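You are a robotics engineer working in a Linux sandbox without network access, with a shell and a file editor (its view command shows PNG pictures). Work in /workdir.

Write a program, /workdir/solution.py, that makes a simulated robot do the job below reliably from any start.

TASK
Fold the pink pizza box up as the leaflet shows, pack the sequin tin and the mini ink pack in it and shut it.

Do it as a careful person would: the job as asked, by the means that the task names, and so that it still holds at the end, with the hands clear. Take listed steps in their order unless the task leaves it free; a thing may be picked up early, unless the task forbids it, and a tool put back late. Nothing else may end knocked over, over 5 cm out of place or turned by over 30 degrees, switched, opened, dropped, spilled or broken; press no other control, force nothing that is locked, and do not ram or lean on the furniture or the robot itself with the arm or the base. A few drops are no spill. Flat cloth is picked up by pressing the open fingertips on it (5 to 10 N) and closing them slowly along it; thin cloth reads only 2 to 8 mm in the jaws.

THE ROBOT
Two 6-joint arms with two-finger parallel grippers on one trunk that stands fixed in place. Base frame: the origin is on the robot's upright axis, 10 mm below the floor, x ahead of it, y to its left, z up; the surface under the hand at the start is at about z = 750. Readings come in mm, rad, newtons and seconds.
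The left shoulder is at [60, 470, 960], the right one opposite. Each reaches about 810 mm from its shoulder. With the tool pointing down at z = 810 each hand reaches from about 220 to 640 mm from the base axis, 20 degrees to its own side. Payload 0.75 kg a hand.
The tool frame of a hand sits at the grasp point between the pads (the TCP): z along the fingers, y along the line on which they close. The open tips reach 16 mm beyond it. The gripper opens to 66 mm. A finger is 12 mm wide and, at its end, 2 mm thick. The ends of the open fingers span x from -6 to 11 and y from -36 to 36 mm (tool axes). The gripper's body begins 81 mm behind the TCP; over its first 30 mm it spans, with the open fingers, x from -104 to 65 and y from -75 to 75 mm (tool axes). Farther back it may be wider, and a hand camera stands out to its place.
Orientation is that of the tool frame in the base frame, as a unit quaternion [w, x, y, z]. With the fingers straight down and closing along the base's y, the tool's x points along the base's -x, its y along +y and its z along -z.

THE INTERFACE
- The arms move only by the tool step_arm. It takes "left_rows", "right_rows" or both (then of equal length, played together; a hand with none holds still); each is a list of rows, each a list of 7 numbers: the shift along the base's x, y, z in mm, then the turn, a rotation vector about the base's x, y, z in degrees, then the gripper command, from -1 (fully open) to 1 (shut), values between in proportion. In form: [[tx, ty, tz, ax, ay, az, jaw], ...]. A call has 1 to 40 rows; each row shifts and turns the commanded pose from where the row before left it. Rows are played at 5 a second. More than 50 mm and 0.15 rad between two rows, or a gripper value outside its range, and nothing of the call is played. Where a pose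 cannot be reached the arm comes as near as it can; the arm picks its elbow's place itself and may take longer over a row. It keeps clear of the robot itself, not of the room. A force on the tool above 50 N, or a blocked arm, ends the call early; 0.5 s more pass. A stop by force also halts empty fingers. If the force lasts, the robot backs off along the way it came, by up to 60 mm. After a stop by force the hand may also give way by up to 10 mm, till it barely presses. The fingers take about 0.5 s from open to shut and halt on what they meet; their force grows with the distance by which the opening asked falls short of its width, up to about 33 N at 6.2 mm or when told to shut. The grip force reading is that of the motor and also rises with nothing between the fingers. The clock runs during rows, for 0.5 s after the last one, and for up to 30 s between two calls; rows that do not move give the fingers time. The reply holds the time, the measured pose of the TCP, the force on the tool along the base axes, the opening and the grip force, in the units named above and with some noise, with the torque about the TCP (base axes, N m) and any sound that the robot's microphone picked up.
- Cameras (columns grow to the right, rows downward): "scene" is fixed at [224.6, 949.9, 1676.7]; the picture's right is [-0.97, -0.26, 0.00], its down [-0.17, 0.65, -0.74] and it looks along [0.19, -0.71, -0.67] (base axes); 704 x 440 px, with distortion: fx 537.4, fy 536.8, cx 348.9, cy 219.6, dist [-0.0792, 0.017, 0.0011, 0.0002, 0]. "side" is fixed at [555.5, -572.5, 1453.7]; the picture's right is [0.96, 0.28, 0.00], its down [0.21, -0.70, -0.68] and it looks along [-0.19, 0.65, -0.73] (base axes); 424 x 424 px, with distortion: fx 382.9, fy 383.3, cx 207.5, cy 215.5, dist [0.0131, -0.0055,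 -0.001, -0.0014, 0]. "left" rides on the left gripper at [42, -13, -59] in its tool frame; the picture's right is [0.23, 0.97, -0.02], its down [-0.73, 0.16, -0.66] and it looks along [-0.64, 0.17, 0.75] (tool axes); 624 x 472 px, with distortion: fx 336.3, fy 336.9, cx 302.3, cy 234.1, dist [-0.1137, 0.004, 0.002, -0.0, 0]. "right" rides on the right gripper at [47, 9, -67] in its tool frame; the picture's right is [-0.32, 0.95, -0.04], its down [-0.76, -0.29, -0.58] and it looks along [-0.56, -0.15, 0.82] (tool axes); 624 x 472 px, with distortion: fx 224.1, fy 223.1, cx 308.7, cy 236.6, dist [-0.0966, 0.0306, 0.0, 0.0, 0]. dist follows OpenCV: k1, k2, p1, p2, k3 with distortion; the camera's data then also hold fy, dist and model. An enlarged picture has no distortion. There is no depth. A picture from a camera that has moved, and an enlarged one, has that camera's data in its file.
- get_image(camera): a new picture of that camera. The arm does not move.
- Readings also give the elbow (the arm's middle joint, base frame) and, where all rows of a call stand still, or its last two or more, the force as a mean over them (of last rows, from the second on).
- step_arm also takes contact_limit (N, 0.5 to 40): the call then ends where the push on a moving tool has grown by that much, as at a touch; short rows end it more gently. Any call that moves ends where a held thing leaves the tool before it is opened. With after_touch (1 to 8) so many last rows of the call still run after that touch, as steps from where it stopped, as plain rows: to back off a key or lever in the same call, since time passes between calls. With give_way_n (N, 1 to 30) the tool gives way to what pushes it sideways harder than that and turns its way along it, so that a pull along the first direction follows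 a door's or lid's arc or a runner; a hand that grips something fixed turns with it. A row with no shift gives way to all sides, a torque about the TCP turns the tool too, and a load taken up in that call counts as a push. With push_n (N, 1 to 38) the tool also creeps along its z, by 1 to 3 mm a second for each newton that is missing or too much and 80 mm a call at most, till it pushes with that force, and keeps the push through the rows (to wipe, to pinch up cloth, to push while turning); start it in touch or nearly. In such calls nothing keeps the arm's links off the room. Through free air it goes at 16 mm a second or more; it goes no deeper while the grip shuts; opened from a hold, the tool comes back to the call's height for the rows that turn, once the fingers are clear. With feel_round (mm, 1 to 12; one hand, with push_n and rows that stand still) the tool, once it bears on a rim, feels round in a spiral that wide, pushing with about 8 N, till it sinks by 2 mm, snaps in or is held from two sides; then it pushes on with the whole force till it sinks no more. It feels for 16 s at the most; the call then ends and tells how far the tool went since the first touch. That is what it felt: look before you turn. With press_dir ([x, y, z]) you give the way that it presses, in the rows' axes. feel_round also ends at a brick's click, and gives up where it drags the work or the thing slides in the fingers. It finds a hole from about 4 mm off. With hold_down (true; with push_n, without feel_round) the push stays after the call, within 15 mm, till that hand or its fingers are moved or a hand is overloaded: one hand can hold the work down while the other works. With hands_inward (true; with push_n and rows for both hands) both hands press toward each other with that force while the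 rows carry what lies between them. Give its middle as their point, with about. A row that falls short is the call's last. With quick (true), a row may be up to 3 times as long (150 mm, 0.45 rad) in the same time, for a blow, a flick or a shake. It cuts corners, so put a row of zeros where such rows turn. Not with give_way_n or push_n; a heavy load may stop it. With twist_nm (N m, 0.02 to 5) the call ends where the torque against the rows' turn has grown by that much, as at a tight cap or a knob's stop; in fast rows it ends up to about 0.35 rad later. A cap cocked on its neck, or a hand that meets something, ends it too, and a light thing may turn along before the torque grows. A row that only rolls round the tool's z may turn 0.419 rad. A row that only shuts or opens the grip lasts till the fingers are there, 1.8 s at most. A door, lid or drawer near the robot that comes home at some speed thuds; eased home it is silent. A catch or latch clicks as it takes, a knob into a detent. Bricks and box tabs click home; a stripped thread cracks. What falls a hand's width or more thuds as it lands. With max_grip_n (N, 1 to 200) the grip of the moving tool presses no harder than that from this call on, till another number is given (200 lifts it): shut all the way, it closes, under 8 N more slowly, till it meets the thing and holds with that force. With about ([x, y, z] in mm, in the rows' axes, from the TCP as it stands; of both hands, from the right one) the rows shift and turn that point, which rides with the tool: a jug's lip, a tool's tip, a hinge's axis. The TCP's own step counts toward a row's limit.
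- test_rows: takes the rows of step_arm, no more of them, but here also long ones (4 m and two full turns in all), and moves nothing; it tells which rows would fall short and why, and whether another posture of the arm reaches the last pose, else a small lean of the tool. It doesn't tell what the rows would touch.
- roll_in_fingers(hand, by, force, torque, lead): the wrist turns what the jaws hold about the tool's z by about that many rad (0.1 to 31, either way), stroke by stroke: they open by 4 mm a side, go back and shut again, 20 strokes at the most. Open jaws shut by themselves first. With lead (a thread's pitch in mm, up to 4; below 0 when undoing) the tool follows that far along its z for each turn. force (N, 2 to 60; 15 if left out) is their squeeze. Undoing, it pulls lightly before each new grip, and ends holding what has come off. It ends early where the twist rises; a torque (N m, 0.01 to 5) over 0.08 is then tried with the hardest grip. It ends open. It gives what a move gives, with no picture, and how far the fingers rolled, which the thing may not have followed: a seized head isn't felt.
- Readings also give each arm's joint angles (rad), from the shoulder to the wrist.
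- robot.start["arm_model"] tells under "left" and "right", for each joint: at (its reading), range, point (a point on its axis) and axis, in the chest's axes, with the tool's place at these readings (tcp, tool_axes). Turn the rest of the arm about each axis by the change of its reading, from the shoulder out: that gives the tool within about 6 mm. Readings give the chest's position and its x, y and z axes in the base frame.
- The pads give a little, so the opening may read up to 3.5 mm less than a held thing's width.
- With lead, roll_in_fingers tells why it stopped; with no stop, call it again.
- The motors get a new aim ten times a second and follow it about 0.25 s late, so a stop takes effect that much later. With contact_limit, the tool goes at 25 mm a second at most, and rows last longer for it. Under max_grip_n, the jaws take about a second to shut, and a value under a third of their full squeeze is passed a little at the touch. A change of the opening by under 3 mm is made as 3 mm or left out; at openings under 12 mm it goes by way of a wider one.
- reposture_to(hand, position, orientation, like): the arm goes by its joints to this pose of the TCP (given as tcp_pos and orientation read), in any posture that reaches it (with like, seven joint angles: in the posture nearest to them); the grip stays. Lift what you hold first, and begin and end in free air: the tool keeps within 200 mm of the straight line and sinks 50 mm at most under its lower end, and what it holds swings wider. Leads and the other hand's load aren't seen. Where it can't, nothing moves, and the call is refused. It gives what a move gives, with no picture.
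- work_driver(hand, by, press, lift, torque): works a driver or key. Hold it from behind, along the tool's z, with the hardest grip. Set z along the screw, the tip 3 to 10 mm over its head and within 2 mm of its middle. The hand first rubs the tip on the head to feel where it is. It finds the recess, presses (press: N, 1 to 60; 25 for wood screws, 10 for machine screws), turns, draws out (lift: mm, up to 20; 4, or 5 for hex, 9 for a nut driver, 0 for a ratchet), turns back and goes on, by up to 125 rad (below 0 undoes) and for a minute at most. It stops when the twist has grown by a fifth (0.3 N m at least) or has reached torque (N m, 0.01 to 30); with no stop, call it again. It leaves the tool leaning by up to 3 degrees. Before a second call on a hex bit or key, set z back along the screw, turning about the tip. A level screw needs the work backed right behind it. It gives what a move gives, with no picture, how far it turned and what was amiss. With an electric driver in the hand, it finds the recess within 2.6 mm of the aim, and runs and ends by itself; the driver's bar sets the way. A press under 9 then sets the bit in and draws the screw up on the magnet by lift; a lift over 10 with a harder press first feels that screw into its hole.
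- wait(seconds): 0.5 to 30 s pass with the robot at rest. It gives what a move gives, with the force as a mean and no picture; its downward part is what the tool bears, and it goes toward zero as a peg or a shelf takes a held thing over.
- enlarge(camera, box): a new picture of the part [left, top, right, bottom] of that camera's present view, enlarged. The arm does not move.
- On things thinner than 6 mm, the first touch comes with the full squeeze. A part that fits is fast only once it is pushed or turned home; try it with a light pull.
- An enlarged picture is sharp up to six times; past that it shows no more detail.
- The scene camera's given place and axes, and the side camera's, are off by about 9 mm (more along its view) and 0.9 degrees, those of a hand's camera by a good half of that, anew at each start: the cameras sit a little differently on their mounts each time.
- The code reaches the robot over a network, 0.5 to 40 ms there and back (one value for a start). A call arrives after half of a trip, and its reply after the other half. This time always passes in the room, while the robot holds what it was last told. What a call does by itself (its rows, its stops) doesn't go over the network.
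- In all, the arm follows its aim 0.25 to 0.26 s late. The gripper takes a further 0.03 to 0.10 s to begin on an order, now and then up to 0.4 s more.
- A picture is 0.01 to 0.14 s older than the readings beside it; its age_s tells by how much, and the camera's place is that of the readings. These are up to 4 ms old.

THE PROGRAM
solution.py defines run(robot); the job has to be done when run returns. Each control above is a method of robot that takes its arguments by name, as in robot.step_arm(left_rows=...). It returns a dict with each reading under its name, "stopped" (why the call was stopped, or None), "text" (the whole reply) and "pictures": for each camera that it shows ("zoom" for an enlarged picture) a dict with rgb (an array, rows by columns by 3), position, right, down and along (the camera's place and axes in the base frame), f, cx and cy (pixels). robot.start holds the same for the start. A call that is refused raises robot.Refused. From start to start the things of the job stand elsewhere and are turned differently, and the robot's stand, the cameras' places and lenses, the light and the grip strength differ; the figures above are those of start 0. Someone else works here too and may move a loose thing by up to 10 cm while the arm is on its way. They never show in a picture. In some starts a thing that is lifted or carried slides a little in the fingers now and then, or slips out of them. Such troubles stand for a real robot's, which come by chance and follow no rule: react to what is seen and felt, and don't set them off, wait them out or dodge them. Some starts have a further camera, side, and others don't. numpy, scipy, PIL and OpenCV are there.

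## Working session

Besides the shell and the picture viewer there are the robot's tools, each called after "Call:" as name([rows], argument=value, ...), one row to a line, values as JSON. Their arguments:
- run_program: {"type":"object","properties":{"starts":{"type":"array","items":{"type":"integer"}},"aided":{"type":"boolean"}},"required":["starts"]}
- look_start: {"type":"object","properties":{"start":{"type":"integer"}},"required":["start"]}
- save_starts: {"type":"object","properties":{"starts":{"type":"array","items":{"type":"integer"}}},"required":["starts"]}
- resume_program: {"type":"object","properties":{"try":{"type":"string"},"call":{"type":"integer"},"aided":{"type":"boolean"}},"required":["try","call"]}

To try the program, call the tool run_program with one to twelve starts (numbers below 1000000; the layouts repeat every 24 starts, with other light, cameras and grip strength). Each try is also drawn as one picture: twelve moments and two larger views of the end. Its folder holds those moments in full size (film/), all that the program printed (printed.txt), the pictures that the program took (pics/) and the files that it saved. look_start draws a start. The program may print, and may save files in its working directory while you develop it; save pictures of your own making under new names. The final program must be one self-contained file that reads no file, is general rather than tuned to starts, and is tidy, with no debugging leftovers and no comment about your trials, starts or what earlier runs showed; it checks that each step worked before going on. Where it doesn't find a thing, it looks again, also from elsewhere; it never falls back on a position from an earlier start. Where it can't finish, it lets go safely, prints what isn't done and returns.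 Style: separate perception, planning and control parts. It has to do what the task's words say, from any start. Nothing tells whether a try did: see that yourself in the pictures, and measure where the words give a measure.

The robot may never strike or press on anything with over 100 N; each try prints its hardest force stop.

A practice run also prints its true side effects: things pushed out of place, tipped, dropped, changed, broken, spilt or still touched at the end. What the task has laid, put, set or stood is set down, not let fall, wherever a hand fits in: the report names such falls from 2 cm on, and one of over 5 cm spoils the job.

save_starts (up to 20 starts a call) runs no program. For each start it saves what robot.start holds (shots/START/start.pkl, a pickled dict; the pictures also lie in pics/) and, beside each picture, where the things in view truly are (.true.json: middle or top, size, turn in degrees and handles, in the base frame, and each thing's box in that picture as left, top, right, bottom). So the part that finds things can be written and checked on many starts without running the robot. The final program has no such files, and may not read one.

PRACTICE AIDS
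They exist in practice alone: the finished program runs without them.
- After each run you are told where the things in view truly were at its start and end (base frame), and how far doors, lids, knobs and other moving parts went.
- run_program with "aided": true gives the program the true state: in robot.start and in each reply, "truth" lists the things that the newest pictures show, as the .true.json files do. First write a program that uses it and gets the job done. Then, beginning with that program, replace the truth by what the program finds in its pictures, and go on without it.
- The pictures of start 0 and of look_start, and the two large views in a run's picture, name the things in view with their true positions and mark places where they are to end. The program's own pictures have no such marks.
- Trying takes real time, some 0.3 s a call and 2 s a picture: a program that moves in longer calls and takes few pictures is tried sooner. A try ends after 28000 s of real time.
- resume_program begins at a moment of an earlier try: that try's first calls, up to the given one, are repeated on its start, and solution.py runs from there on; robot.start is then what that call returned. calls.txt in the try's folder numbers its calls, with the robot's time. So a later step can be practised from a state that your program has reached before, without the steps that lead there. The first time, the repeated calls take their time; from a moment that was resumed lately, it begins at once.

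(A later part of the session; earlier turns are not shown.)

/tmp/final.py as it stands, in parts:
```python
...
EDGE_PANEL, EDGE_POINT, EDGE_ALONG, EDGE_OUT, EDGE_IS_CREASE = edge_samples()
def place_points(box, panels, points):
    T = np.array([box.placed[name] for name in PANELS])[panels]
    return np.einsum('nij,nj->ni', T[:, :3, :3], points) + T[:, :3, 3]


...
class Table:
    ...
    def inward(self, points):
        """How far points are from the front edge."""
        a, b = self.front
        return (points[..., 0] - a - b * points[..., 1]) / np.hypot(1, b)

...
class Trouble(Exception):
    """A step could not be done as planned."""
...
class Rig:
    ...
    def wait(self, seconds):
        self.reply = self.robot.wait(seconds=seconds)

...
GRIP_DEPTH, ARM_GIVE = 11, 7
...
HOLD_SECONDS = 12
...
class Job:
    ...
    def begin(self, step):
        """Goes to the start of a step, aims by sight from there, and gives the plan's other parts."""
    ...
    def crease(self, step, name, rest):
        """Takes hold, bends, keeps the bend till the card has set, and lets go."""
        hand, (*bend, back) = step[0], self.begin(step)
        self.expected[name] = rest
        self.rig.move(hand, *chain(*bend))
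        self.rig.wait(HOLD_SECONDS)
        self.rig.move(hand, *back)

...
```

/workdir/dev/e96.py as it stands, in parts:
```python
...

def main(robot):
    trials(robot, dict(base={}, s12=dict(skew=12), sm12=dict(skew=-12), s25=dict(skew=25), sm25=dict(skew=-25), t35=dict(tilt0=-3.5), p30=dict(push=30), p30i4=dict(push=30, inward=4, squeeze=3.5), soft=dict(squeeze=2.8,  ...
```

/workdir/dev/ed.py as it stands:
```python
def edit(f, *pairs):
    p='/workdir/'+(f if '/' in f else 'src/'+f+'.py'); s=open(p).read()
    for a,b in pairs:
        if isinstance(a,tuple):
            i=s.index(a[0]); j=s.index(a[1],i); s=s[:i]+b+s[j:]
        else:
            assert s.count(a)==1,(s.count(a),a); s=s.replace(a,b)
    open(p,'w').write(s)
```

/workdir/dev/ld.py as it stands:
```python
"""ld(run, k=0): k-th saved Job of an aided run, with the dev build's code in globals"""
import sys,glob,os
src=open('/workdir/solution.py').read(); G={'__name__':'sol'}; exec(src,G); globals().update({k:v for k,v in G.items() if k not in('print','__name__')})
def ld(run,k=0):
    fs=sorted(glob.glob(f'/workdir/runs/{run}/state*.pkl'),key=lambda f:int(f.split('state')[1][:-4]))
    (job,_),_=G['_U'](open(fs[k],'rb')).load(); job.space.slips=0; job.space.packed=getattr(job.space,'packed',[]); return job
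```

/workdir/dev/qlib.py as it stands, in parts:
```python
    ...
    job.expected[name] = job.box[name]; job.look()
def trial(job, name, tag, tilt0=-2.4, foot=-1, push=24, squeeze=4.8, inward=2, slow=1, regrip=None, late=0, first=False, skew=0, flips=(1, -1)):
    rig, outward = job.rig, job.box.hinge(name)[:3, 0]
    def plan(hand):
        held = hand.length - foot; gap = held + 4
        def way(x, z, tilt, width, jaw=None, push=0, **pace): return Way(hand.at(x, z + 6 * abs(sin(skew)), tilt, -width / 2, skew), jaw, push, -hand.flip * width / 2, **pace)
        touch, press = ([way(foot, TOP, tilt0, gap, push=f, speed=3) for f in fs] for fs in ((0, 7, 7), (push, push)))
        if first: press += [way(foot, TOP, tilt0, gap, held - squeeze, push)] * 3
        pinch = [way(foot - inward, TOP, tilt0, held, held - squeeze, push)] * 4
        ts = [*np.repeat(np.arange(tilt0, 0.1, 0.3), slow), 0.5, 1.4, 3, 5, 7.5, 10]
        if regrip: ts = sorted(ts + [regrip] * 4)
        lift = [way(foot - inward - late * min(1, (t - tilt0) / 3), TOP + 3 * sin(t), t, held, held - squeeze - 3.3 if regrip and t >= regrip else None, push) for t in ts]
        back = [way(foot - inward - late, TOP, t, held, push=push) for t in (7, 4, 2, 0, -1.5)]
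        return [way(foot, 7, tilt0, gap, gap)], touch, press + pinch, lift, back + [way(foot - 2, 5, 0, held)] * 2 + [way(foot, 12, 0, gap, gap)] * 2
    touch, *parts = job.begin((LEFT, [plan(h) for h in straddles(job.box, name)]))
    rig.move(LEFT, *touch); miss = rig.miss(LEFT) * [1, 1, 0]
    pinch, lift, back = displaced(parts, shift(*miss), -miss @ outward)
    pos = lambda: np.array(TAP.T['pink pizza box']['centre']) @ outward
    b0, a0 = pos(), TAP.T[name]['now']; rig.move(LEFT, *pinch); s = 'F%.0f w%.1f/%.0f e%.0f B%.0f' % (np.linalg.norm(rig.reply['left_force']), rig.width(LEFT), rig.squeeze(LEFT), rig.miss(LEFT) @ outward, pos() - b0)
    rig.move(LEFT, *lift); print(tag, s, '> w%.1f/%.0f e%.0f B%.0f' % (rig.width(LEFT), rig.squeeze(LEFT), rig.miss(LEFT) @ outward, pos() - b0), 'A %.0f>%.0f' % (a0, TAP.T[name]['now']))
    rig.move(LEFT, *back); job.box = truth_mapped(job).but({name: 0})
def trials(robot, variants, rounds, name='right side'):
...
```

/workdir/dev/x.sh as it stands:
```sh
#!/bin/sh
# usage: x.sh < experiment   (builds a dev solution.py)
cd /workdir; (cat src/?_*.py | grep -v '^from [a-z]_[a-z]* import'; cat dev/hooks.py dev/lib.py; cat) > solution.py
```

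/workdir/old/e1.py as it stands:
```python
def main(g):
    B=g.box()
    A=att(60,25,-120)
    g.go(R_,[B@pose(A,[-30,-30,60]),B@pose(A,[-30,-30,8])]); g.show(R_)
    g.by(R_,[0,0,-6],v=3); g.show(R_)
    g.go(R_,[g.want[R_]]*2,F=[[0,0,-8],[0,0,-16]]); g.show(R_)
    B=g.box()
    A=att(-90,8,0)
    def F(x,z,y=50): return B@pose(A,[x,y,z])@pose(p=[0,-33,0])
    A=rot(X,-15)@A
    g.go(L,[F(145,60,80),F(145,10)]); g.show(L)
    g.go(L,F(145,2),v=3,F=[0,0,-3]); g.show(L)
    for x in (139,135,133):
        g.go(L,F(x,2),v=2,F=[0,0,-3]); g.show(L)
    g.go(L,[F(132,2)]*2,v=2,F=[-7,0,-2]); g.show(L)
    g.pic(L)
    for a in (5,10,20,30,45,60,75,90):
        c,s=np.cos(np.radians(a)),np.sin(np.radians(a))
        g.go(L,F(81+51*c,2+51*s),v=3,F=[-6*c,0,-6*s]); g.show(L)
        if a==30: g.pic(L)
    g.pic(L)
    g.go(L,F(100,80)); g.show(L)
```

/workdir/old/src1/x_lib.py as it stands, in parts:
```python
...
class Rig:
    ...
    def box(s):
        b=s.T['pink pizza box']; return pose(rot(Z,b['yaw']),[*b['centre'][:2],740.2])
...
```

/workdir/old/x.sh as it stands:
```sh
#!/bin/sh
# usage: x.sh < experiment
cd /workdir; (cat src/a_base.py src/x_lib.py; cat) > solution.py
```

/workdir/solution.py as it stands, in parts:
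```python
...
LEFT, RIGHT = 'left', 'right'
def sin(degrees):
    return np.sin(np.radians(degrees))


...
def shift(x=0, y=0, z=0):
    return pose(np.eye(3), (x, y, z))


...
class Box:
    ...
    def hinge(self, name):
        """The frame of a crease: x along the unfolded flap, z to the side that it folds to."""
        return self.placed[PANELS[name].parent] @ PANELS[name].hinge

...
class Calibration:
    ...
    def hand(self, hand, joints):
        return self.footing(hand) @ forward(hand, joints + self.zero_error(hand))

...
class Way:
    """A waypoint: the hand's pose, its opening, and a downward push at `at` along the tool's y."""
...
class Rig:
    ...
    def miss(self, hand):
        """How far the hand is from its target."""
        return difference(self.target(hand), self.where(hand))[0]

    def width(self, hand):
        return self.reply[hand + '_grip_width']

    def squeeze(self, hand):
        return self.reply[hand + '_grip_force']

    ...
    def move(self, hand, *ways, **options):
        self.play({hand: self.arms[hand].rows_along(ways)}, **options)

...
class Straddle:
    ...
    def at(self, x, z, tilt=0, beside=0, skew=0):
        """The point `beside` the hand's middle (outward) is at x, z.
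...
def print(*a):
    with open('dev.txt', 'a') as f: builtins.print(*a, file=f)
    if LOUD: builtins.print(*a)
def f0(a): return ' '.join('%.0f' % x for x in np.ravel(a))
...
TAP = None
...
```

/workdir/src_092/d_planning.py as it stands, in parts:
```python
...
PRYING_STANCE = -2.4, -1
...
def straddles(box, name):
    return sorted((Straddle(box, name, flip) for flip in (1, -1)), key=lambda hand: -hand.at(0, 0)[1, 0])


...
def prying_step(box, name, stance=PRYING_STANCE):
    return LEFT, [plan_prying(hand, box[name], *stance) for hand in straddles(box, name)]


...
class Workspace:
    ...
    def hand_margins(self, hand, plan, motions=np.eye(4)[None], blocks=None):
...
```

View /workdir/runs/096_start108/film.png

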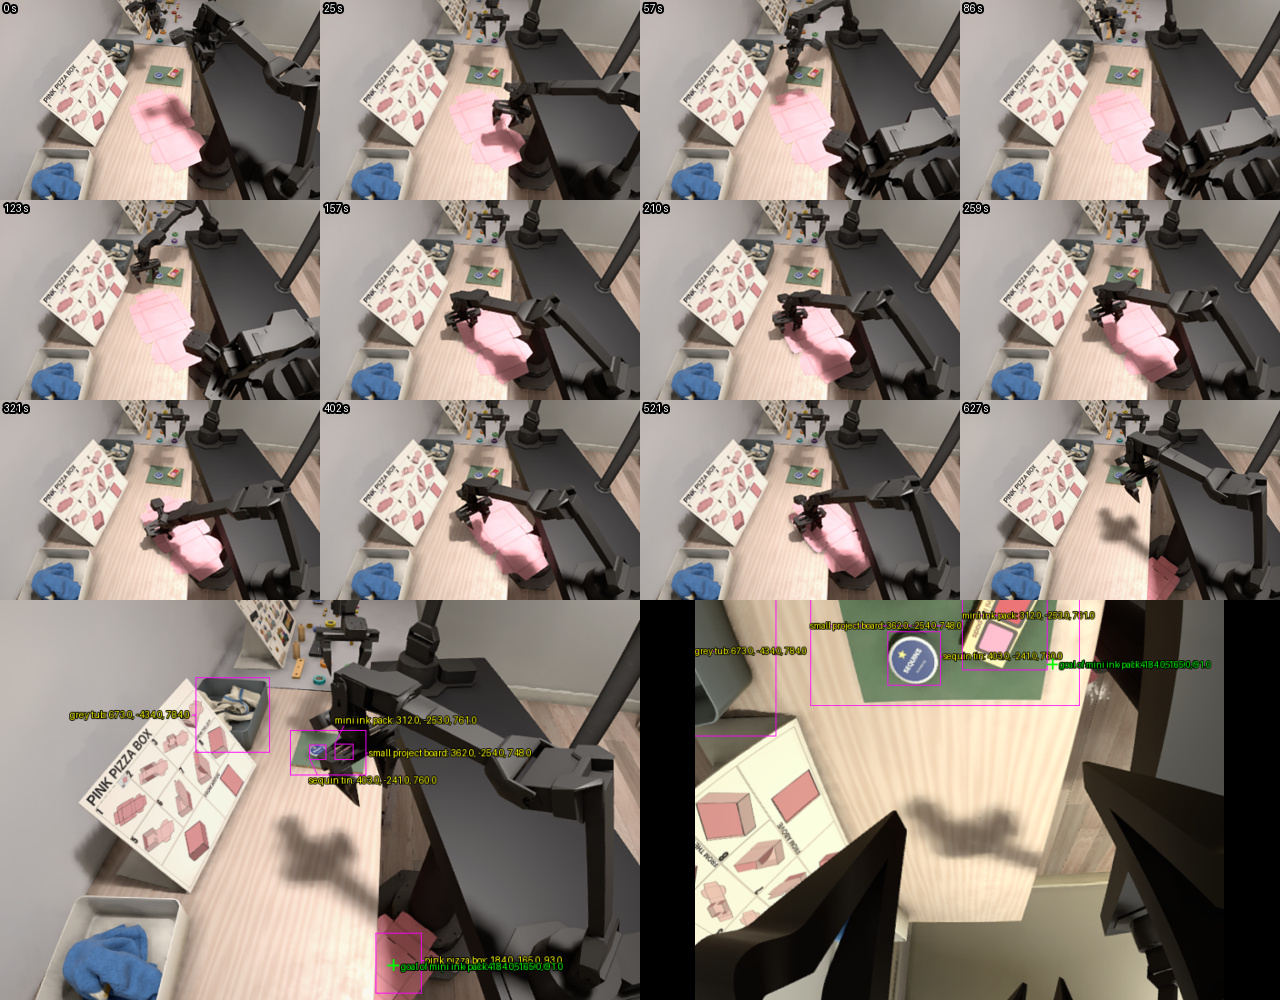

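```bash
cd /workdir; grep margins runs/096_start108/dev.txt | tr '\n' ';' | cut -c1-600; echo; sed -n 172,222p src/d_planning.py; sed -n 527,672p src/d_planning.py
```

```text
  margins -0 23;  margins -0 23;  margins -7 26;  margins -10 27;  margins -14 29;  margins -20 31;  margins -26 33;  margins -32 35;  margins -38 37;  margins -44 39;  margins -44 39;  margins -50 41;  margins -55 43;  margins -56 43;  margins -63 45;  margins -66 46;  margins -70 47;  margins -75 49;  margins -80 50;  margins -83 51;  margins -87 51;  margins -90 52;  margins -93 53;  margins -101 55;  margins -107 57;  margins -173 26;  margins -242 -231;  margins -241 -230;  margins -241 -230;  margins -241 -230;  margins -241 -230;  margins -241 -230;  margins -241 -230;



def plan_drag(box, goal, y, turned, push=14):
    """Slides the flat card to its goal under two fingertips."""
    ready, press = plan_pressing(box, 0, y, turned, OPEN, push)
    path = slide_between(box, goal) @ press[0].T
    path[1:, :3, 3] += ARM_GIVE * unit(difference(path[0], path[-1])[0])
    return ready, press + [Way(T, push=push, speed=8, spin=3) for T in path] + [Way(shift(z=30) @ path[-1], speed=10)]


def plans_to_shove(spot, heading, distance, gap, push=8):
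    """Pushes an edge of the card ahead of two fingertips that slide on the table."""
    for lean, yaw in product((0, 15, 30, -15), bearing(heading) + np.array([180, 0])):
        start, end = (shift(*spot + way * heading) @ attitude(yaw, lean, bearing(heading))
                      for way in (-16, distance - 3))
        yield [Way(shift(z=9) @ start, gap)], [Way(start, speed=3), *[Way(start, push=push)] * 2,
                                               Way(end, push=push, speed=6), Way(shift(z=30) @ end, speed=10)]


def shoves(box, centre, spread, hands):
    """Where each short push on a free edge takes the card, with a hand and its plans for it.

    The card's friction acts round `centre`, at a mean square distance `spread`; a push that passes beside it turns it.
    """
    for name, edge in FREE_EDGES:
        ends = np.roll(box.corners(name), -edge, 0)[:2]
        spot, gap = np.r_[ends.mean(0)[:2], box['z']], min(OPEN, np.linalg.norm(ends[1] - ends[0]) - 18)
        heading = unit(box.placed[name][:3, :3] @ PANELS[name].normals[edge] * [-1, -1, 0])
        lever = np.cross(spot - centre, heading)[2]
        lever -= np.clip(lever, -gap / 2, gap / 2)
        for distance in (12, 25, 45) if ends[:, 2].max() < box['z'] + 8 else ():
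            share = distance / (spread + lever ** 2)
            T = (shift(*centre + share * spread * heading) @ turn(Z, np.degrees(share * lever))
                 @ shift(*-centre) @ box.frame)
            goal = box.but({'x': T[0, 3], 'y': T[1, 3], 'yaw': bearing(T[:3, 0])})
            yield from ((goal, hand, plans_to_shove(spot, heading, distance, gap)) for hand in hands)


def standing_walls(box):
    return [side for side in ('right', 'left') if box[side + ' side'] > 65]


def plans_to_move(box, goal, slips):
    """Fingertips that have slipped on the card before are not tried often again, and never beside a standing wall."""
    walls = standing_walls(box)
    yield from (plan_carry(box, goal, side, skew, flip) for skew, side, flip in product((0, 20, -20), walls, (1, -1)))
    if slips < (4, 1, 0)[len(walls)]:
        yield from (plan_drag(box, goal, y, attitude(yaw, lean, yaw))
                    for y, lean, yaw in product((50, 150), (0, 20, -20), (-90, 90, 0, 180)))


def displaced(plan, motion, wider=0):
    return [[Way(motion @ way.T, way.jaw and min(OPEN, way.jaw + wider), way.push, way.at, way.speed, way.spin)
             for way in part] for part in plan]


def remoteness(places, x, y, yaw):
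    return np.linalg.norm(np.c_[places[:, :2] - (x, y), 3 * wrap(places[:, 2] - yaw)], axis=1)


class Workspace:
    """Judges plans by their margin in mm: to the joints' limits, the robot's platform and what is on the table."""

    ENOUGH, AMPLE = 5, 18

    def __init__(self, arms, table):
        self.arms, self.table = arms, table
        self.things, self.packed = {}, []
        self.slips = 0

    def move_packed(self, motion):
        for item in self.packed:
            thing = self.things[item]
            self.things[item] = Block(motion @ thing.frame, thing.size, thing.rounding)

    def free(self, points, blocks=None):
        if blocks is None:
            blocks = [block for item, block in self.things.items() if item not in self.packed]
        return np.minimum.reduce([self.table.distance(points), *(block.distance(points) for block in blocks)])

    def under_board(self, box):
        return self.table.board.distance(place_points(box, EDGE_PANEL, EDGE_POINT)).min() < -2

    def hand_margins(self, hand, plan, motions=np.eye(4)[None], blocks=None):
        ways = [way for part in plan for way in part]
        jaws = np.array(list(accumulate((way.jaw for way in ways), lambda a, b: a if b is None else b)))
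        T = motions[:, None] @ np.array([shift(z=60) @ ways[0].T] + [way.T for way in ways])
        q = self.arms[hand].joints_at(T)
        stretch = np.linalg.norm(T[..., :3, 3] - HAND_LENGTH * T[..., :3, 2] - SHOULDER[hand], axis=-1).max(1)
        leeway = np.concatenate([q - JOINT_LOW, JOINT_HIGH - q, q[..., 4:5] - LEAST_WRIST_BEND], -1)
        joints = np.minimum(120 * leeway.min((1, 2)), FULL_STRETCH - stretch)
        joints[(joints < 1) | (np.abs(np.diff(q, axis=1)).max((1, 2)) > 2)] = -99
        some = np.linspace(0, len(ways) - 1, min(len(ways), 24)).astype(int)
        T, outline = T[:, some + 1], np.array([hand_outline(jaw) for jaw in jaws[some]])
        points = outline @ T[..., :3, :3].swapaxes(2, 3) + T[..., None, :3, 3]
        platform = np.minimum(np.maximum(points[..., 0] - PLATFORM_FRONT, points[..., 2] - PLATFORM_TOP),
                              np.linalg.norm((points - SHOULDER[hand])[..., :2], axis=-1) - ARM_FOOT_RADIUS)
        on_table = np.where(points[..., 2] < self.table.z + 3, self.table.inward(points) + 5, np.inf)
        return np.minimum(joints, np.minimum.reduce([self.free(points, blocks), platform, on_table]).min((1, 2)))

    def box_margins(self, box, motions):
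        """The card is to be clear of other things, with its base and lid well on the table.

        Once the tray is made, the lid has to be free to rise past the robot's platform.
        """
        def moved(points):
            return points @ motions[:, :3, :3].swapaxes(1, 2) + motions[:, None, :3, 3]

        points = moved(np.r_[place_points(box, EDGE_PANEL[::5], EDGE_POINT[::5]), box.corners('left lid wing')])
        borne = self.table.inward(moved(apply(box.frame, [(0, 0, 0), (0, 180, 0)]))) - (45, 15)
        slack = np.inf if box['front wall'] < 80 else 8 if box['back wall'] > 22 else 0
        overhead = points[..., 0] - PLATFORM_FRONT + slack
        return np.minimum(np.minimum(self.free(points), overhead).min(1), borne.min(1))

    def choose(self, hand, plans, blocks=None):
        """The first plan with enough margin, else the one with most; and that margin."""
        best = None, -np.inf
        for plan in plans:
            margin = self.hand_margins(hand, plan, blocks=blocks)[0]
            best = max(best, (plan, margin), key=lambda choice: choice[1])
            if margin > self.ENOUGH:
                break
        return best

    def margins(self, box, steps, motions, floor=-25):
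        margins = np.minimum(self.box_margins(box, motions), self.AMPLE)
        for hand, plans in steps:
            left = margins > floor
            best = np.max([self.hand_margins(hand, plan, motions[left]) for plan in plans], 0)
            margins[left] = np.minimum(margins[left], best)
        return margins

    def rate_places(self, box, steps, shoved=False):
        """Places (x, y, yaw) for the box with their margins for these steps, and their merits given the way there.

        Flat card that is dragged turns under the fingertips only a little, and only on a long way.
        """
        flat = shoved or not standing_walls(box)
        turns = np.arange(-30, 31, 10) if shoved else np.array([0, -10, 10])
        yaws = wrap(box['yaw'] + turns) if flat else range(-36, 37, 8)
        places = np.array([(x, y, yaw) for x in range(290, 500, 12) for y in range(20, 400, 20) for yaw in yaws])
        way = remoteness(places, box['x'], box['y'], box['yaw'] * flat)
        turning = np.abs(wrap(places[:, 2] - box['yaw']))
        cost = 0.06 * way + 1.5 * turning if flat else 0.01 * way
        places, cost = (values[way > 10 * turning * (flat and not shoved)] for values in (places, cost))
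        motions = np.array([shift(x, y, box['z']) @ turn(Z, yaw) for x, y, yaw in places]) @ inv(box.frame)
        margins = np.concatenate([self.margins(box, steps, some) for some in np.array_split(motions, 8)])
        return places, margins, margins - cost

    def direct_moves(self, box, steps, now):
        """Places with more margin than now, the best first, each with the plans that take the box there."""
        places, margins, merits = self.rate_places(box, steps)
        order = np.argsort(remoteness(places, *places[merits.argmax()]) - 8 * np.maximum(merits, -30))
        worth = (margins > now + 4) & (remoteness(places, box['x'], box['y'], box['yaw']) > 7)
        for place in places[order[worth[order]][:200]]:
            goal = box.but(zip(('x', 'y', 'yaw'), place))
            yield goal, LEFT, plans_to_move(box, goal, self.slips)

    def helpful_shoves(self, box, steps, now):
        """The shoves that gain margin or, while there is none, take the box nearer to a good place; the best first.

        If the board lies on the card, the right hand is kept free to hold it.
        """
        def prospect(b, margin):
            merits = margins - 0.06 * remoteness(places, b['x'], b['y'], b['yaw'])
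            return margin if margin > -4 else merits[margins > now + 4].max(initial=-99) - self.AMPLE - 4

        places, margins, _ = self.rate_places(box, steps, shoved=True)
        points = place_points(box, EDGE_PANEL, EDGE_POINT)
        under_board = self.table.board.distance(points) < -2
        weights = 1 / len(points) + 4 * under_board / max(under_board.sum(), 1)
        centre = np.average(points, 0, weights)
        spread = 0.6 * np.average(((points - centre) ** 2).sum(1), 0, weights)
        moves = list(shoves(box, centre, spread, [LEFT] if under_board.any() else [LEFT, RIGHT]))
        reached = self.margins(box, steps, np.array([move[0].frame for move in moves]) @ inv(box.frame))
        gains = {move: prospect(move[0], margin) - prospect(box, now) for move, margin in zip(moves, reached)}
        yield from sorted((move for move in moves if gains[move] > 0.2), key=gains.get, reverse=True)

    def plan_room(self, box, steps, enough):
        """A better place for the box to do these steps at and the step that moves it there, or None if it may stay.

        Card that slips under the fingertips is shoved, and no more than the hands need.
        """
        now = self.margins(box, steps, np.eye(4)[None])[0]
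        for_hands = min(self.choose(*step)[1] for step in steps)
        if now > enough or self.slips and for_hands > 0 and not standing_walls(box):
            return None
        direct = self.direct_moves(box, steps, now)
        shoving = self.helpful_shoves(box, steps, now) if self.slips and for_hands <= 0 else ()
        for goal, hand, plans in chain(direct, shoving) if standing_walls(box) else chain(shoving, direct):
            on_way = self.box_margins(box, slide_between(box, goal))
            if on_way.min() > min(0, on_way[0], on_way[-1]) - 10:
                plan, margin = self.choose(hand, plans)
                if margin > 0:
                    return goal, (hand, [plan])
        return None
```

```bash
cd /workdir/dev; python3 - <<'E'
s=open('qlib.py').read()
s=s.replace("skew=0, flips=(1, -1)):","skew=0, side=0):")
s=s.replace("return Way(hand.at(x, z + 6 * abs(sin(skew)), tilt, -width / 2, skew), jaw","return Way(shift(*hand.hinge[:3, 1] * side * (push > 10)) @ hand.at(x, z + 6 * abs(sin(skew)), tilt, -width / 2, skew), jaw")
a=s.index("    pos = lambda:"); b=s.index("    rig.move(LEFT, *back)")
s=s[:a]+'''    H = job.box.hinge(name)[:3, :2]; pos = lambda: np.array(TAP.T['pink pizza box']['centre']) @ H
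    b0 = pos(); st = lambda: 'w%.1f/%.0f e %s B %s' % (rig.width(LEFT), rig.squeeze(LEFT), f0(rig.miss(LEFT) @ H + (0, side)), f0(pos() - b0))
    rig.move(LEFT, *pinch); s = 'F ' + f0(rig.reply['left_force'] @ H) + ' ' + st()
    rig.move(LEFT, *lift); print(tag, s, '>', st(), 'OK' if TAP.T[name]['now'] > 8 else '--')
'''+s[b:]
open('qlib.py','w').write(s)
open('e96.py','w').write(s+'''
def main(robot):
    trials(robot, dict(base={}, ym3=dict(side=-3), ym7=dict(side=-7), yp3=dict(side=3), ym4i0=dict(side=-4, inward=0), s12=dict(skew=12), s12ym3=dict(skew=12, side=-3), s6=dict(skew=6)), 5)
''')
E
./x.sh < e96.py; python3 -c "
exec(open('/workdir/solution.py').read())"
```

```text
(no output)
```

Call:
run_program(starts=[271], aided=true)

```text
start 271: the program ran to its end; ended at 768 s after 494 calls; force stops 0; side effects: the hand isn't clear of swap box; picture: runs/097_start271/film.png
truly, at the start (base frame, mm): pink pizza box middle [365.0, 43.0, 741.0], turned -3.0 degrees; sequin tin middle [318.0, -362.0, 756.0], turned -56.0 degrees; pink pizza box inside top [365.0, 45.0, 742.0], turned -3.0 degrees; mini ink pack middle [277.0, -282.0, 756.0], turned 89.0 degrees; pink pizza box left front ear middle [253.0, -42.0, 741.0], turned to -0.0 degrees (shut 90.0, open 0.0); pink pizza box left side middle [258.0, 50.0, 741.0], turned to -0.0 degrees (shut 90.0, open 0.0); pink pizza box front wall middle [359.0, -47.0, 741.0], turned to -0.0 degrees (shut 90.0, open 0.0); pink pizza box wall top middle [358.0, -76.0, 741.0], turned to -0.0 degrees (shut 90.0, open 0.0); pink pizza box inner wall middle [356.0, -103.0, 741.0], turned to 0.0 degrees (shut 90.0, open 0.0); pink pizza box left back ear middle [263.0, 139.0, 741.0],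 turned to 0.0 degrees (shut 90.0, open 0.0); pink pizza box back wall middle [370.0, 134.0, 741.0], turned to -0.0 degrees (shut 90.0, open 0.0); pink pizza box right front ear middle [466.0, -54.0, 741.0], turned to -0.0 degrees (shut 90.0, open 0.0); pink pizza box right side middle [471.0, 37.0, 741.0], turned to -0.0 degrees (shut 90.0, open 0.0); pink pizza box right back ear middle [476.0, 127.0, 741.0], turned to 0.0 degrees (shut 90.0, open 0.0); pink pizza box left lid wing middle [278.0, 230.0, 741.0], turned to 0.0 degrees (shut 90.0, open 0.0); pink pizza box lid middle [375.0, 221.0, 741.0], turned to 0.0 degrees (shut 90.0, open 0.0)
truly, at the end (base frame, mm): pink pizza box middle [295.0, 106.0, 741.0], turned 13.0 degrees; sequin tin middle [318.0, -362.0, 756.0], turned -56.0 degrees; pink pizza box inside top [295.0, 108.0, 742.0], turned 13.0 degrees; mini ink pack middle [277.0, -282.0, 756.0], turned 89.0 degrees; pink pizza box right side middle [399.0, 131.0, 741.0], turned to -0.0 degrees (shut 90.0, open 0.0); pink pizza box right front ear middle [420.0, 42.0, 741.0], turned to 0.2 degrees (shut 90.0, open 0.0); pink pizza box right back ear middle [378.0, 219.0, 741.0], turned to 0.4 degrees (shut 90.0, open 0.0); pink pizza box front wall middle [316.0, 18.0, 741.0], turned to 0.1 degrees (shut 90.0, open 0.0); pink pizza box back wall middle [274.0, 195.0, 741.0], turned to 0.0 degrees (shut 90.0, open 0.0); pink pizza box wall top middle [323.0, -9.0, 741.0], turned to 0.0 degrees (shut 90.0, open 0.0); pink pizza box inner wall middle [329.0, -37.0, 741.0], turned to -0.0 degrees (shut 90.0, open 0.0); pink pizza box right lid wing middle [347.0, 305.0, 741.0], turned to 0.1 degrees (shut 90.0, open 0.0); pink pizza box lid middle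 [253.0, 279.0, 741.0], turned to -0.0 degrees (shut 90.0, open 0.0); pink pizza box left side middle [191.0, 81.0, 741.0], turned to 0.1 degrees (shut 90.0, open 0.0); pink pizza box left front ear middle [212.0, -7.0, 741.0], turned to 0.0 degrees (shut 90.0, open 0.0); pink pizza box left back ear middle [170.0, 169.0, 741.0], turned to 0.1 degrees (shut 90.0, open 0.0)
truly, parts that move: pink pizza box left front ear turns from 90 (shut) to 0 (open) degrees: -0 at the start, -0 to -0 on the way, 0 at the end; pink pizza box left side turns from 90 (shut) to 0 (open) degrees: -0 at the start, -0 to 0.1 on the way, 0.1 at the end; pink pizza box front wall turns from 90 (shut) to 0 (open) degrees: -0 at the start, -0 to 0.2 on the way, 0.1 at the end; pink pizza box wall top turns from 90 (shut) to 0 (open) degrees: -0 at the start, -0 to -0 on the way, 0 at the end; pink pizza box inner wall turns from 90 (shut) to 0 (open) degrees: 0 at the start, 0 to 0 on the way, -0 at the end; pink pizza box left back ear turns from 90 (shut) to 0 (open) degrees: 0 at the start, 0 to 0.1 on the way, 0.1 at the end; pink pizza box back wall turns from 90 (shut) to 0 (open) degrees: -0 at the start, -0 to -0 on the way, 0 at the end; pink pizza box right front ear turns from 90 (shut) to 0 (open) degrees: -0 at the start, -0 to 0.3 on the way, 0.2 at the end
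```

```bash
cd /workdir; grep -v "margins\|FAULT.*held thing" runs/097_start271/dev.txt | cut -c1-130 | tail -n +6 | sort -s -k1,1
```

```text
base F 17 -12 w52.2/2 e 2 3 B -3 1 > w50.2/0 e -1 4 B -5 2 --
base F 14 -11 w50.2/3 e 1 2 B -3 1 > w48.4/0 e -2 4 B -5 2 --
base F 14 -13 w50.2/4 e 3 2 B -1 1 > w47.6/0 e -1 4 B -2 1 --
base F 10 -11 w51.0/6 e 3 2 B -1 -1 > w48.1/0 e -1 4 B -4 0 --
base F 11 -13 w51.3/3 e 2 2 B -3 2 > w49.6/0 e 1 3 B -3 2 --
s12 F 15 -13 w47.8/3 e 3 -1 B 0 -1 > w47.6/2 e 1 -0 B -1 -0 OK
s12 F 16 -16 w52.5/6 e 4 -0 B -1 0 > w49.6/0 e 1 1 B -3 0 --
s12 F 13 -15 w52.2/4 e 3 -0 B 0 0 > w51.9/3 e 1 1 B -2 0 OK
s12 F 12 -14 w50.5/7 e 2 -1 B 0 0 > w47.3/0 e 0 4 B -1 0 --
s12 F 10 -14 w51.0/6 e 4 0 B 0 0 > w49.0/0 e 1 4 B -0 -1 --
s12ym3 F 17 -13 w48.4/1 e 4 -1 B 0 0 > w47.3/0 e 2 1 B -1 -0 --
s12ym3 F 13 -11 w47.0/2 e 2 -1 B 0 0 > w45.5/0 e 1 -1 B 0 0 --
s12ym3 F 11 -11 w47.6/1 e 3 -2 B 0 0 > w46.1/0 e 2 -1 B 0 0 --
s12ym3 F 11 -11 w51.0/7 e 3 -1 B 1 -0 > w50.8/6 e 3 0 B -0 -1 OK
s12ym3 F 12 -11 w48.4/5 e 5 -1 B 2 -0 > w48.4/5 e 4 -1 B 2 -0 OK
s6 F 10 -6 w50.2/8 e 3 -1 B 1 0 > w47.0/0 e -1 4 B -1 -1 --
s6 F 15 -13 w51.0/5 e 3 2 B 0 0 > w50.8/5 e 1 4 B -2 -1 OK
s6 F 12 -13 w50.8/7 e 3 0 B 1 -0 > w50.2/4 e 1 2 B -1 1 OK
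s6 F 11 -12 w49.0/6 e 3 0 B 2 -0 > w49.0/6 e 2 2 B 1 -0 OK
s6 F 10 -13 w50.5/6 e 3 0 B 1 -0 > w48.7/4 e 2 2 B -1 -1 OK
ym3 F 17 -12 w47.3/0 e 2 -1 B 0 0 > w46.4/0 e -1 3 B 0 0 --
ym3 F 14 -10 w49.9/7 e 3 -0 B 0 0 > w47.3/0 e -1 4 B -2 1 --
ym3 F 15 -12 w49.9/8 e 3 0 B 1 -0 > w46.7/0 e -0 4 B -1 0 --
ym3 F 12 -12 w49.9/7 e 2 -0 B 0 0 > w47.0/0 e -0 4 B -1 0 --
ym3 F 9 -10 w49.0/3 e 3 -0 B 1 -0 > w47.3/0 e 1 4 B 1 -1 --
ym4i0 F 14 -9 w50.2/4 e 1 -1 B 0 0 > w50.2/4 e -1 -0 B -1 -0 OK
ym4i0 F 13 -11 w50.5/4 e 1 -1 B 0 0 > w48.1/0 e -1 1 B -1 0 --
ym4i0 F 11 -11 w50.2/6 e 1 0 B -1 0 > w49.9/4 e 0 0 B -1 0 OK
ym4i0 F 11 -10 w49.6/4 e 1 0 B 0 0 > w47.6/0 e -1 3 B 0 0 --
ym4i0 F 9 -9 w47.8/0 e 2 0 B 0 0 > w47.0/0 e 1 0 B 0 0 --
ym7 F 9 -6 w49.6/6 e 3 -1 B 0 0 > w47.0/0 e 0 0 B -1 -0 --
ym7 F 13 -8 w49.6/4 e 4 0 B 1 -0 > w47.3/0 e 1 1 B -1 0 --
ym7 F 12 -10 w50.5/3 e 3 -1 B 0 0 > w48.1/0 e 1 -0 B -1 0 --
ym7 F 11 -9 w49.9/4 e 4 -1 B 1 -0 > w49.9/3 e 3 -1 B 1 -0 OK
ym7 F 8 -6 w49.0/1 e 4 -0 B 0 0 > w47.6/0 e 3 0 B 0 0 --
yp3 F 11 -9 w49.0/2 e 2 1 B -1 1 > w47.3/0 e -1 4 B -2 1 --
yp3 F 15 -13 w49.0/3 e 0 5 B -3 1 > w47.3/0 e -2 9 B -4 1 --
yp3 F 12 -11 w49.0/3 e 2 3 B -1 0 > w47.0/0 e -1 9 B -1 0 --
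yp3 F 10 -10 w50.2/5 e -0 5 B -2 0 > w47.8/0 e -1 7 B -3 0 --
yp3 F 10 -12 w49.0/2 e 1 6 B -2 0 > w47.6/0 e -0 10 B -2 0 --
```

```bash
cd /workdir; for r in 076_start107 076_start108; do echo == $r; grep "pinch\|peak\|done" runs/$r/dev.txt | cut -c1-90 | head -48; done; grep -n "def inward" -A8 src/*.py; cat dev/layouts.txt; cat dev/lib.py | head -60
```

```text
== 076_start107
[73 survey done]
116 pinch -2.4,-1.0 e 3 0 -1 F20 w53.6/9 B 296 202 -21 
117 peak e -3 2 -4 F19 w47.4/0 B 294 203 -21 
132 pinch -2.7,0.5 e 5 1 -1 F16 w45.1/0 B 294 203 -21 
146 pinch -2.0,0.5 e 2 -0 -1 F16 w51.1/11 B 288 206 -22 
147 peak e -3 6 -5 F19 w43.3/0 B 286 206 -21 
162 pinch -2.3,0.2 e 2 -0 -1 F19 w51.4/9 B 286 206 -21 
163 peak e -3 2 -5 F19 w44.8/0 B 285 207 -21 
178 pinch -2.6,0.1 e 3 -0 -1 F21 w50.0/6 B 284 207 -21 
179 peak e -3 5 -5 F20 w44.4/0 B 282 207 -20 
194 pinch -2.9,-0.9 e 4 0 -1 F21 w52.2/6 B 282 207 -20 
195 peak e -2 3 -5 F19 w46.6/0 B 280 208 -20 
210 pinch -3.2,-0.4 e 5 -0 -1 F19 w44.8/0 B 280 208 -20 
224 pinch -2.5,-0.4 e 4 1 -1 F18 w51.1/5 B 275 212 -21 
225 peak e -2 2 -4 F17 w46.2/0 B 274 212 -21 
240 pinch -2.8,-0.7 e 4 1 -1 F20 w46.2/0 B 274 212 -20 
254 pinch -2.1,-0.7 e 2 -0 -1 F20 w51.8/7 B 268 218 -21 
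255 peak e -3 3 -5 F21 w46.2/0 B 266 218 -20 
270 pinch -2.4,-0.5 e 3 0 -1 F21 w51.4/5 B 266 218 -20 RS3
271 peak e -2 2 -4 F20 w46.6/0 B 262 220 -19 RS6
286 pinch -2.7,-0.5 e 4 -1 -1 F19 w49.2/2 B 262 220 -19 t1 RS1
287 peak e -1 3 -5 F20 w45.5/0 B 260 220 -19 RS5
302 pinch -2.0,-0.5 e 2 0 -1 F21 w51.4/9 B 260 220 -19 
303 peak e -2 2 -3 F20 w48.8/6 B 255 221 -18 RS47
363 pinch -2.4,-1.0 e 5 -1 -1 F27 w48.5/6 B 424 224 10 
364 peak e 3 -0 -6 F23 w42.5/0 B 424 224 10 
379 pinch -2.7,-3.1 e 6 -1 -1 F29 w48.8/0 B 425 223 9 
393 pinch -2.0,-3.1 e 3 -1 -1 F25 w53.3/4 B 425 225 9 
394 peak e 3 -3 -5 F25 w47.4/0 B 426 225 9 LS14
409 pinch -2.3,-1.8 e 3 -1 -1 F28 w48.5/3 B 424 225 9 t6 LS6
410 peak e 3 -1 -3 F24 w48.1/3 B 425 225 9 LS43
[447 fold_side_walls done]
[527 fold_ears done]
534 pinch -2.4,-1.0 e 2 -1 -2 F22 w48.5/7 B 406 240 -3 LS81
535 peak e -2 -1 -5 F19 w42.9/0 B 406 241 -3 LS76 LFE96
550 pinch -2.7,-1.6 e 2 -0 -1 F22 w47.7/3 B 406 241 -3 
551 peak e 1 -5 -6 F22 w43.7/0 B 406 241 -3 LFE97
566 pinch -3.0,-2.8 e 3 1 -1 F21 w47.7/0 B 406 241 -3 
567 peak e 2 -5 -5 F22 w44.8/0 B 406 241 -3 LFE98
582 pinch -2.3,-2.8 e 1 -0 -2 F25 w52.5/9 B 407 241 -3 
583 peak e 0 -1 -3 F22 w50.7/4 B 407 242 -4 WT6 IW42
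[618 raise_front_wall done]
[773 roll_inner_wall done]
[956 fold_back_wall done]
[1051 fold_lid done]
[1113 pack TIN done]
[1160 pack INK_PACK done]
[1212 shut done]
== 076_start108
[69 survey done]
88 pinch -2.4,-1.0 e 3 -1 -2 F22 w48.2/3 B 438 142 11 
89 peak e 3 -2 -6 F24 w45.4/0 B 438 142 11 
104 pinch -1.7,-1.0 e 4 -2 -2 F23 w49.0/7 B 435 143 11 
105 peak e 2 -2 -7 F23 w44.6/0 B 435 143 11 
120 pinch -2.0,-2.7 e 4 -2 -2 F23 w50.0/3 B 436 144 11 
121 peak e 3 -2 -6 F24 w46.8/0 B 436 144 11 
136 pinch -1.3,-2.7 e 2 -1 -2 F24 w51.1/8 B 435 145 11 
137 peak e 1 -2 -6 F23 w46.4/0 B 435 145 11 
152 pinch -1.6,-3.0 e 4 -2 -2 F23 w50.0/2 B 434 145 10 
153 peak e 3 -3 -6 F26 w46.8/0 B 434 145 10 
168 pinch -1.0,-3.0 e 5 -2 -2 F25 w52.2/7 B 436 146 11 
169 peak e 2 -1 -6 F24 w47.9/0 B 437 146 11 
184 pinch -1.3,-2.5 e 4 -1 -2 F26 w52.2/9 B 436 146 11 
185 peak e 2 -1 -6 F24 w47.5/0 B 436 146 10 
200 pinch -1.6,-2.0 e 4 -1 -2 F27 w50.4/7 B 435 146 10 
204 peak e 4 -1 -5 F25 w46.4/0 B 438 145 10 t5 LS5
219 pinch -1.9,-2.8 e 4 -3 -2 F25 w49.3/9 B 436 145 10 
220 peak e 4 -2 -5 F29 w47.5/8 B 436 145 10 LS56
279 pinch -2.4,-1.0 e 2 -0 -2 F24 w51.8/8 B 401 318 -4 
280 peak e -4 1 -6 F17 w46.4/0 B 394 318 -3 RS13
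307 pinch -2.7,-0.8 e 4 0 -2 F24 w49.3/10 B 391 281 -3 RS9
308 peak e -1 2 -3 F19 w47.5/8 B 386 282 -2 RS52
[357 fold_side_walls done]
[437 fold_ears done]
444 pinch -2.4,-1.0 e 3 -1 -2 F21 w50.4/10 B 401 281 -12 
445 peak e -0 -3 -5 F16 w45.4/0 B 401 285 -13 IW12 LFE96
460 pinch -2.7,-0.3 e 3 -0 -2 F17 w48.6/13 B 401 285 -13 
461 peak e -2 -2 -2 F22 w45.7/0 B 401 288 -14 IW20 LFE93 RFE92
[503 raise_front_wall done]
[573 roll_inner_wall done]
[590 fold_back_wall done]
[661 fold_lid done]
[712 pack TIN done]
[809 pack INK_PACK done]
[860 shut done]
src/b_perception.py:395:    def inward(self, points):
src/b_perception.py-396-        """How far points are from the front edge."""
src/b_perception.py-397-        a, b = self.front
src/b_perception.py-398-        return (points[..., 0] - a - b * points[..., 1]) / np.hypot(1, b)
src/b_perception.py-399-
src/b_perception.py-400-    def distance(self, points):
src/b_perception.py-401-        """How far points are from the board, from the leaflet, which leans back, and from the tubs."""
src/b_perception.py-402-        leaflet, tubs = (np.interp(points[..., 1], self.grid[0, :, 1], foot) - points[..., 0]
src/b_perception.py-403-                         for foot in (self.leaflet, self.tubs))
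084_start240 076_start145 069_start98 069_start3 070_start100 070_start101 084_start246 076_start127 084_start248 069_start33 069_start10 076_start107 076_start108 076_start157 070_start110 070_start111 070_start112 064_start17 076_start138 076_start115 064_start20 069_start21 064_start22 069_start47
def truth_mapped(job):
    t = true_box(job.box['z']); T = job.fix @ t.frame
    return t.but({'x': T[0, 3], 'y': T[1, 3], 'yaw': bearing(T[:3, 0])})
_look, _find, _room = Job.look, Job.find_items, Workspace.plan_room
def dev_look(job):
    before, expected, n0, t0 = job.box, dict(job.expected), len(TAP.log), time.process_time()
    try: _look(job)
    except Trouble as e: print('LOOKFAIL', e)
    if 'pink pizza box' not in TAP.T: return
    t = truth_mapped(job); d = {k: wrap(job.box[k] - t[k]) for k in ('x', 'y', 'yaw', *HINGES)}
    TAP.notes.append(('look', n0, len(TAP.log), before.values, expected, set(job.loose), t.values, job.eyes.calibration.errors, job.eyes.pink_levels))
    if t['wall top'] > 75: d['wall top'] = d['inner wall'] = 0
    if t['lid'] > 85: d.update(dict.fromkeys(hanging_on(['lid'])[1:], 0))
    bad = max(abs(d['x']), abs(d['y'])) > 5 or max(abs(d[n]) for n in HINGES) > 12
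    print(TAP.n, ' look q%.2f %.0fs' % (job.fit, time.process_time() - t0), truth_line(), '| err', ' '.join('%s%+.0f' % (ab(k) if k in HINGES else k, v) for k, v in d.items() if abs(v) > (4 if k in HINGES else 2)), 'BAD' * bool(bad))
    if bad and FIX: job.box = t
def dev_find(job, items, near):
    _find(job, items, near)
    if not hasattr(job, 'fix') and 'pink pizza box' in TAP.T: job.fix = shift(*(job.box.frame[:3, 3] - TAP.T['pink pizza box']['centre']))
    for it in items:
        b, t = job.space.things[it], TAP.T.get(it.name)
        if t: print(TAP.n, ' item', ab(it.name), np.round(it.last, 2).tolist(), 'err', f1(b.top - job.fix[:3, 3] - [*t['centre'][:2], t['foot_top_z'][1]]), 'w%.1f' % (b.size[1] - t['size'][1]), 'in box', f0(apply(inv(job.box.frame), b.top)))
def dev_room(space, box, steps, enough):
    m = _room(space, box, steps, enough)
    if m: print('  move to', f0([m[0][k] for k in ('x', 'y', 'yaw')]), {8: 'shove', 14: 'drag', 0: 'carry'}[max(w.push for w in m[1][1][0][1])] + 'R' * (m[1][0] == RIGHT) + '+B' * bool(space.under_board(box)), 'm%.0f' % space.margins(box, steps, np.eye(4)[None])[0])
    else:
        ms = [space.box_margins(box, np.eye(4)[None])[0]] + [space.choose(*st)[1] for st in steps]
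        if min(ms) < 5: print('  margins', f0(ms))
    return m
Job.look, Job.find_items, Workspace.plan_room = dev_look, dev_find, dev_room
def snap(job, cam='scene', r=90, at=(0, 0, 30)):
    job.eyes.close_up(cam, apply(job.box.frame, [at]), r)
STAGES = ['survey', 'fold_side_walls', 'fold_ears', 'raise_front_wall', 'roll_inner_wall', 'fold_back_wall', 'fold_lid', 'pack TIN', 'pack INK_PACK', 'shut']
def after(job, i): pass
def main(robot):
    job, first = load() if RESUME else (Job(robot), 0)
    for i in range(first, min(len(STAGES), STOP + 1)):
        name, *args = STAGES[i].split()
        try: getattr(job, name)(*[globals()[a] for a in args])
        except Trouble as e:
            print('FAILED', name, e); builtins.print('FAILED', name, e); return
        after(job, i); save((job, i + 1), STAGES[i] + ' done')
    builtins.print('DONE')
```

```bash
cd /workdir/dev; python3 - <<'E'
from ed import edit
edit('d_planning',
("PRYING_STANCE = -2.4, -1\n", "PRYING_STANCE, PRYING_SKEW = (-2.4, -1, 0), 7\n"),
("def plan_prying(hand, angle, start_tilt, foot, push=24,", "def plan_prying(hand, angle, start_tilt, foot, skew, push=24,"),
("        return Way(hand.at(x, z, tilt, -width / 2), jaw, push, -hand.flip * width / 2, **pace)\n",
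 "        T = hand.at(x, z + FINGER_WIDTH / 2 * abs(sin(skew)), tilt, -width / 2, skew)\n        return Way(T, jaw, push, -hand.flip * width / 2, **pace)\n"),
("    return LEFT, [plan_prying(hand, box[name], *stance) for hand in straddles(box, name)]\n",
 "    tilt, foot, skew = stance\n    return LEFT, [plan_prying(hand, box[name], tilt, foot, lean)\n                  for lean in dict.fromkeys((skew, 0)) for hand in straddles(box, name)]\n"),
("    def hand_margins(self, hand, plan,", "    def teeters(self, box):\n        \"\"\"The card's middle is close to the table's edge.\"\"\"\n        return self.table.inward(place_points(box, EDGE_PANEL, EDGE_POINT).mean(0)) < 20\n\n    def hand_margins(self, hand, plan,"),
)
edit('e_job',
("""        For a next attempt, the stance is changed so that both fingertips will bear, the inner one at the crease.
        \"\"\"
        rig, outward = self.rig, self.box.hinge(name)[:3, 0]
        tilt, foot = self.stances.get(name, PRYING_STANCE)
        touch, *parts = self.begin(prying_step(self.box, name, (tilt, foot)))
""", """        For a next attempt, the stance is changed so that both fingertips will bear, the inner one at the crease.
        If the edge slips off, they will stand on their corners, pointing the way that they have slid along the crease.
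        \"\"\"
        if self.space.teeters(self.box):
            raise Trouble('the card would slide off the table')
        rig, (outward, along) = self.rig, self.box.hinge(name)[:3, :2].T
        tilt, foot, skew = stance = self.stances.get(name, PRYING_STANCE)
        touch, *parts = self.begin(prying_step(self.box, name, stance))
"""),
("'pinch %.1f,%.1f' % (tilt, foot)", "'pinch %.1f,%.1f,%.0f' % stance"),
("        self.stances[name] = np.clip(tilt + (0.7 if held_back > 2.8 else -0.3), -3.3, -1), foot\n", "        tilt = np.clip(tilt + (0.7 if held_back > 2.8 else -0.3), -3.3, -1)\n"),
("""                rig.wait(HOLD_SECONDS)
            rig.move(LEFT, *leave)
        rig.move(LEFT, *away)
""", """                rig.wait(HOLD_SECONDS)
            else:
                skew = np.copysign(PRYING_SKEW, rig.miss(LEFT) @ along)
            rig.move(LEFT, *leave)
        self.stances[name] = tilt, foot, skew
        rig.move(LEFT, *away)
"""))
E
grep -n "FINGER\|^TOP\|^CARD\|^[A-Z_, ]* = " ../src/a_geometry.py | head -40; sed -n 1,12p ../src/d_planning.py; grep -n "def hand_outline" -A14 ../src/*.py
```

```text
19:X, Y, Z = np.eye(3)
20:LEFT, RIGHT = 'left', 'right'
53:    T = np.eye(4)
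107:SHOULDER = {LEFT: np.array([60., 470, 960]), RIGHT: np.array([60., -470, 960])}
108:UPPER_ARM = np.array([59.55, 0, 300])
109:FOREARM, HAND_LENGTH, FULL_STRETCH = 300, 216, 602
110:TCP_TO_TIP = shift(z=16)
111:JOINT_LOW = np.radians([-170, -100, 22, -172, -100, -172])
112:JOINT_HIGH = np.radians([170, 69, 176, 172, 124, 172])
113:LEAST_WRIST_BEND = np.radians(7)
114:HAND_BODY = np.array([(x, s * y, z) for s in (-1, 1) for x, y, z in (
117:PLATFORM_FRONT, PLATFORM_TOP, ARM_FOOT_RADIUS = 183, 848, 130
157:    M = fore.swapaxes(1, 2).reshape(T[..., :3, :3].shape) @ T[..., :3, :3]
192:CARD = 1.6
193:WALL = 52.0
194:HALF_WIDTH, HALF_LENGTH = 81.0, 64.6
195:SIDES = {'left': -1, 'right': 1}
241:PANELS = make_panels()
242:HINGES = [name for name in PANELS if name != 'base']
243:CORNER_COUNTS = np.cumsum([len(panel.corners) for panel in PANELS.values()])
from b_perception import *
from c_control import *
# ======================================================================================
# Planning: the hands' ways, from the box as it was last seen
# ======================================================================================

TOP = CARD / 2
GRIP_DEPTH, ARM_GIVE = 11, 7
LEAST_FOR_FORK = 14
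TIPPING_SLIDE = 24
PRYING_STANCE, PRYING_SKEW = (-2.4, -1, 0), 7
AJAR = np.linspace(57, 76, 8)
../src/a_geometry.py:162:def hand_outline(jaw):
../src/a_geometry.py-163-    """Points on the outside of the tapering fingers and of the hand's body."""
../src/a_geometry.py-164-    return np.r_[[(x, s * (jaw / 2 + 2 + back / 4), -back) for back in (0, 12, 25, 40, 55, 75) for s in (-1, 1)
../src/a_geometry.py-165-                  for x in (-4.3 - 0.21 * back, 7.7 + min(0.51 * back, 22))], HAND_BODY]
../src/a_geometry.py-166-
../src/a_geometry.py-167-
../src/a_geometry.py-168-def gravity_torques(hand, q):
../src/a_geometry.py-169-    T, points, axes = arm_chain(hand, q)
../src/a_geometry.py-170-    shoulder, elbow, wrist = points[[0, 2, 3]]
../src/a_geometry.py-171-    masses = [(1, (shoulder + elbow) / 2, 0.8), (2, (elbow + wrist) / 2, 0.75),
../src/a_geometry.py-172-              (5, wrist + 90 * T[:3, 2] - 12 * T[:3, 0], 0.75)]
../src/a_geometry.py-173-    torques = np.zeros(6)
../src/a_geometry.py-174-    for last, centre, mass in masses:
../src/a_geometry.py-175-        moments = (np.cross(centre - points, -9.81e-3 * mass * Z) * axes).sum(1)
../src/a_geometry.py-176-        torques[:last + 1] += moments[:last + 1]
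```

```bash
cd /workdir/dev; python3 - <<'E'
from ed import edit
edit('d_planning',("GRIP_DEPTH, ARM_GIVE = 11, 7\n","GRIP_DEPTH, ARM_GIVE, FINGER_WIDTH = 11, 7, 12\n"))
E
./x.sh < e1.py; python3 - <<'E'
from ld import *
out=[]
for r in open('layouts.txt').read().split():
    v=[]
    for k in (0,2):
        try:
            job=ld(r,k); v.append(round(float(job.space.table.inward(place_points(job.box, EDGE_PANEL, EDGE_POINT).mean(0)))))
        except Exception as e: v.append(type(e).__name__)
    out.append(v)
print(out)
job=ld('076_start107',2)
for st in ((-2.4,-1,0),(-2.4,-1,np.float64(7)),(-2.4,-1,np.float64(-7))):
    h,p=prying_step(job.box,'inner wall',st); print(len(p),[round(float(job.space.hand_margins(h,x)[0])) for x in p], job.space.teeters(job.box))
E
```

```text
[[179, 137], [178, 168], [183, 202], [75, 174], [173, 69], [236, 139], [145, 185], [173, 193], [195, 66], [211, 144], [126, 206], [211, 219], [125, 64], [150, 162], [208, 200], [154, 201], [200, 158], [124, 200], [158, 67], [213, 150], [229, 209], [152, 147], [201, 167], [122, 179]]
2 [43, -99] False
4 [38, -99, 43, -99] False
4 [36, -99, 43, -99] False
```

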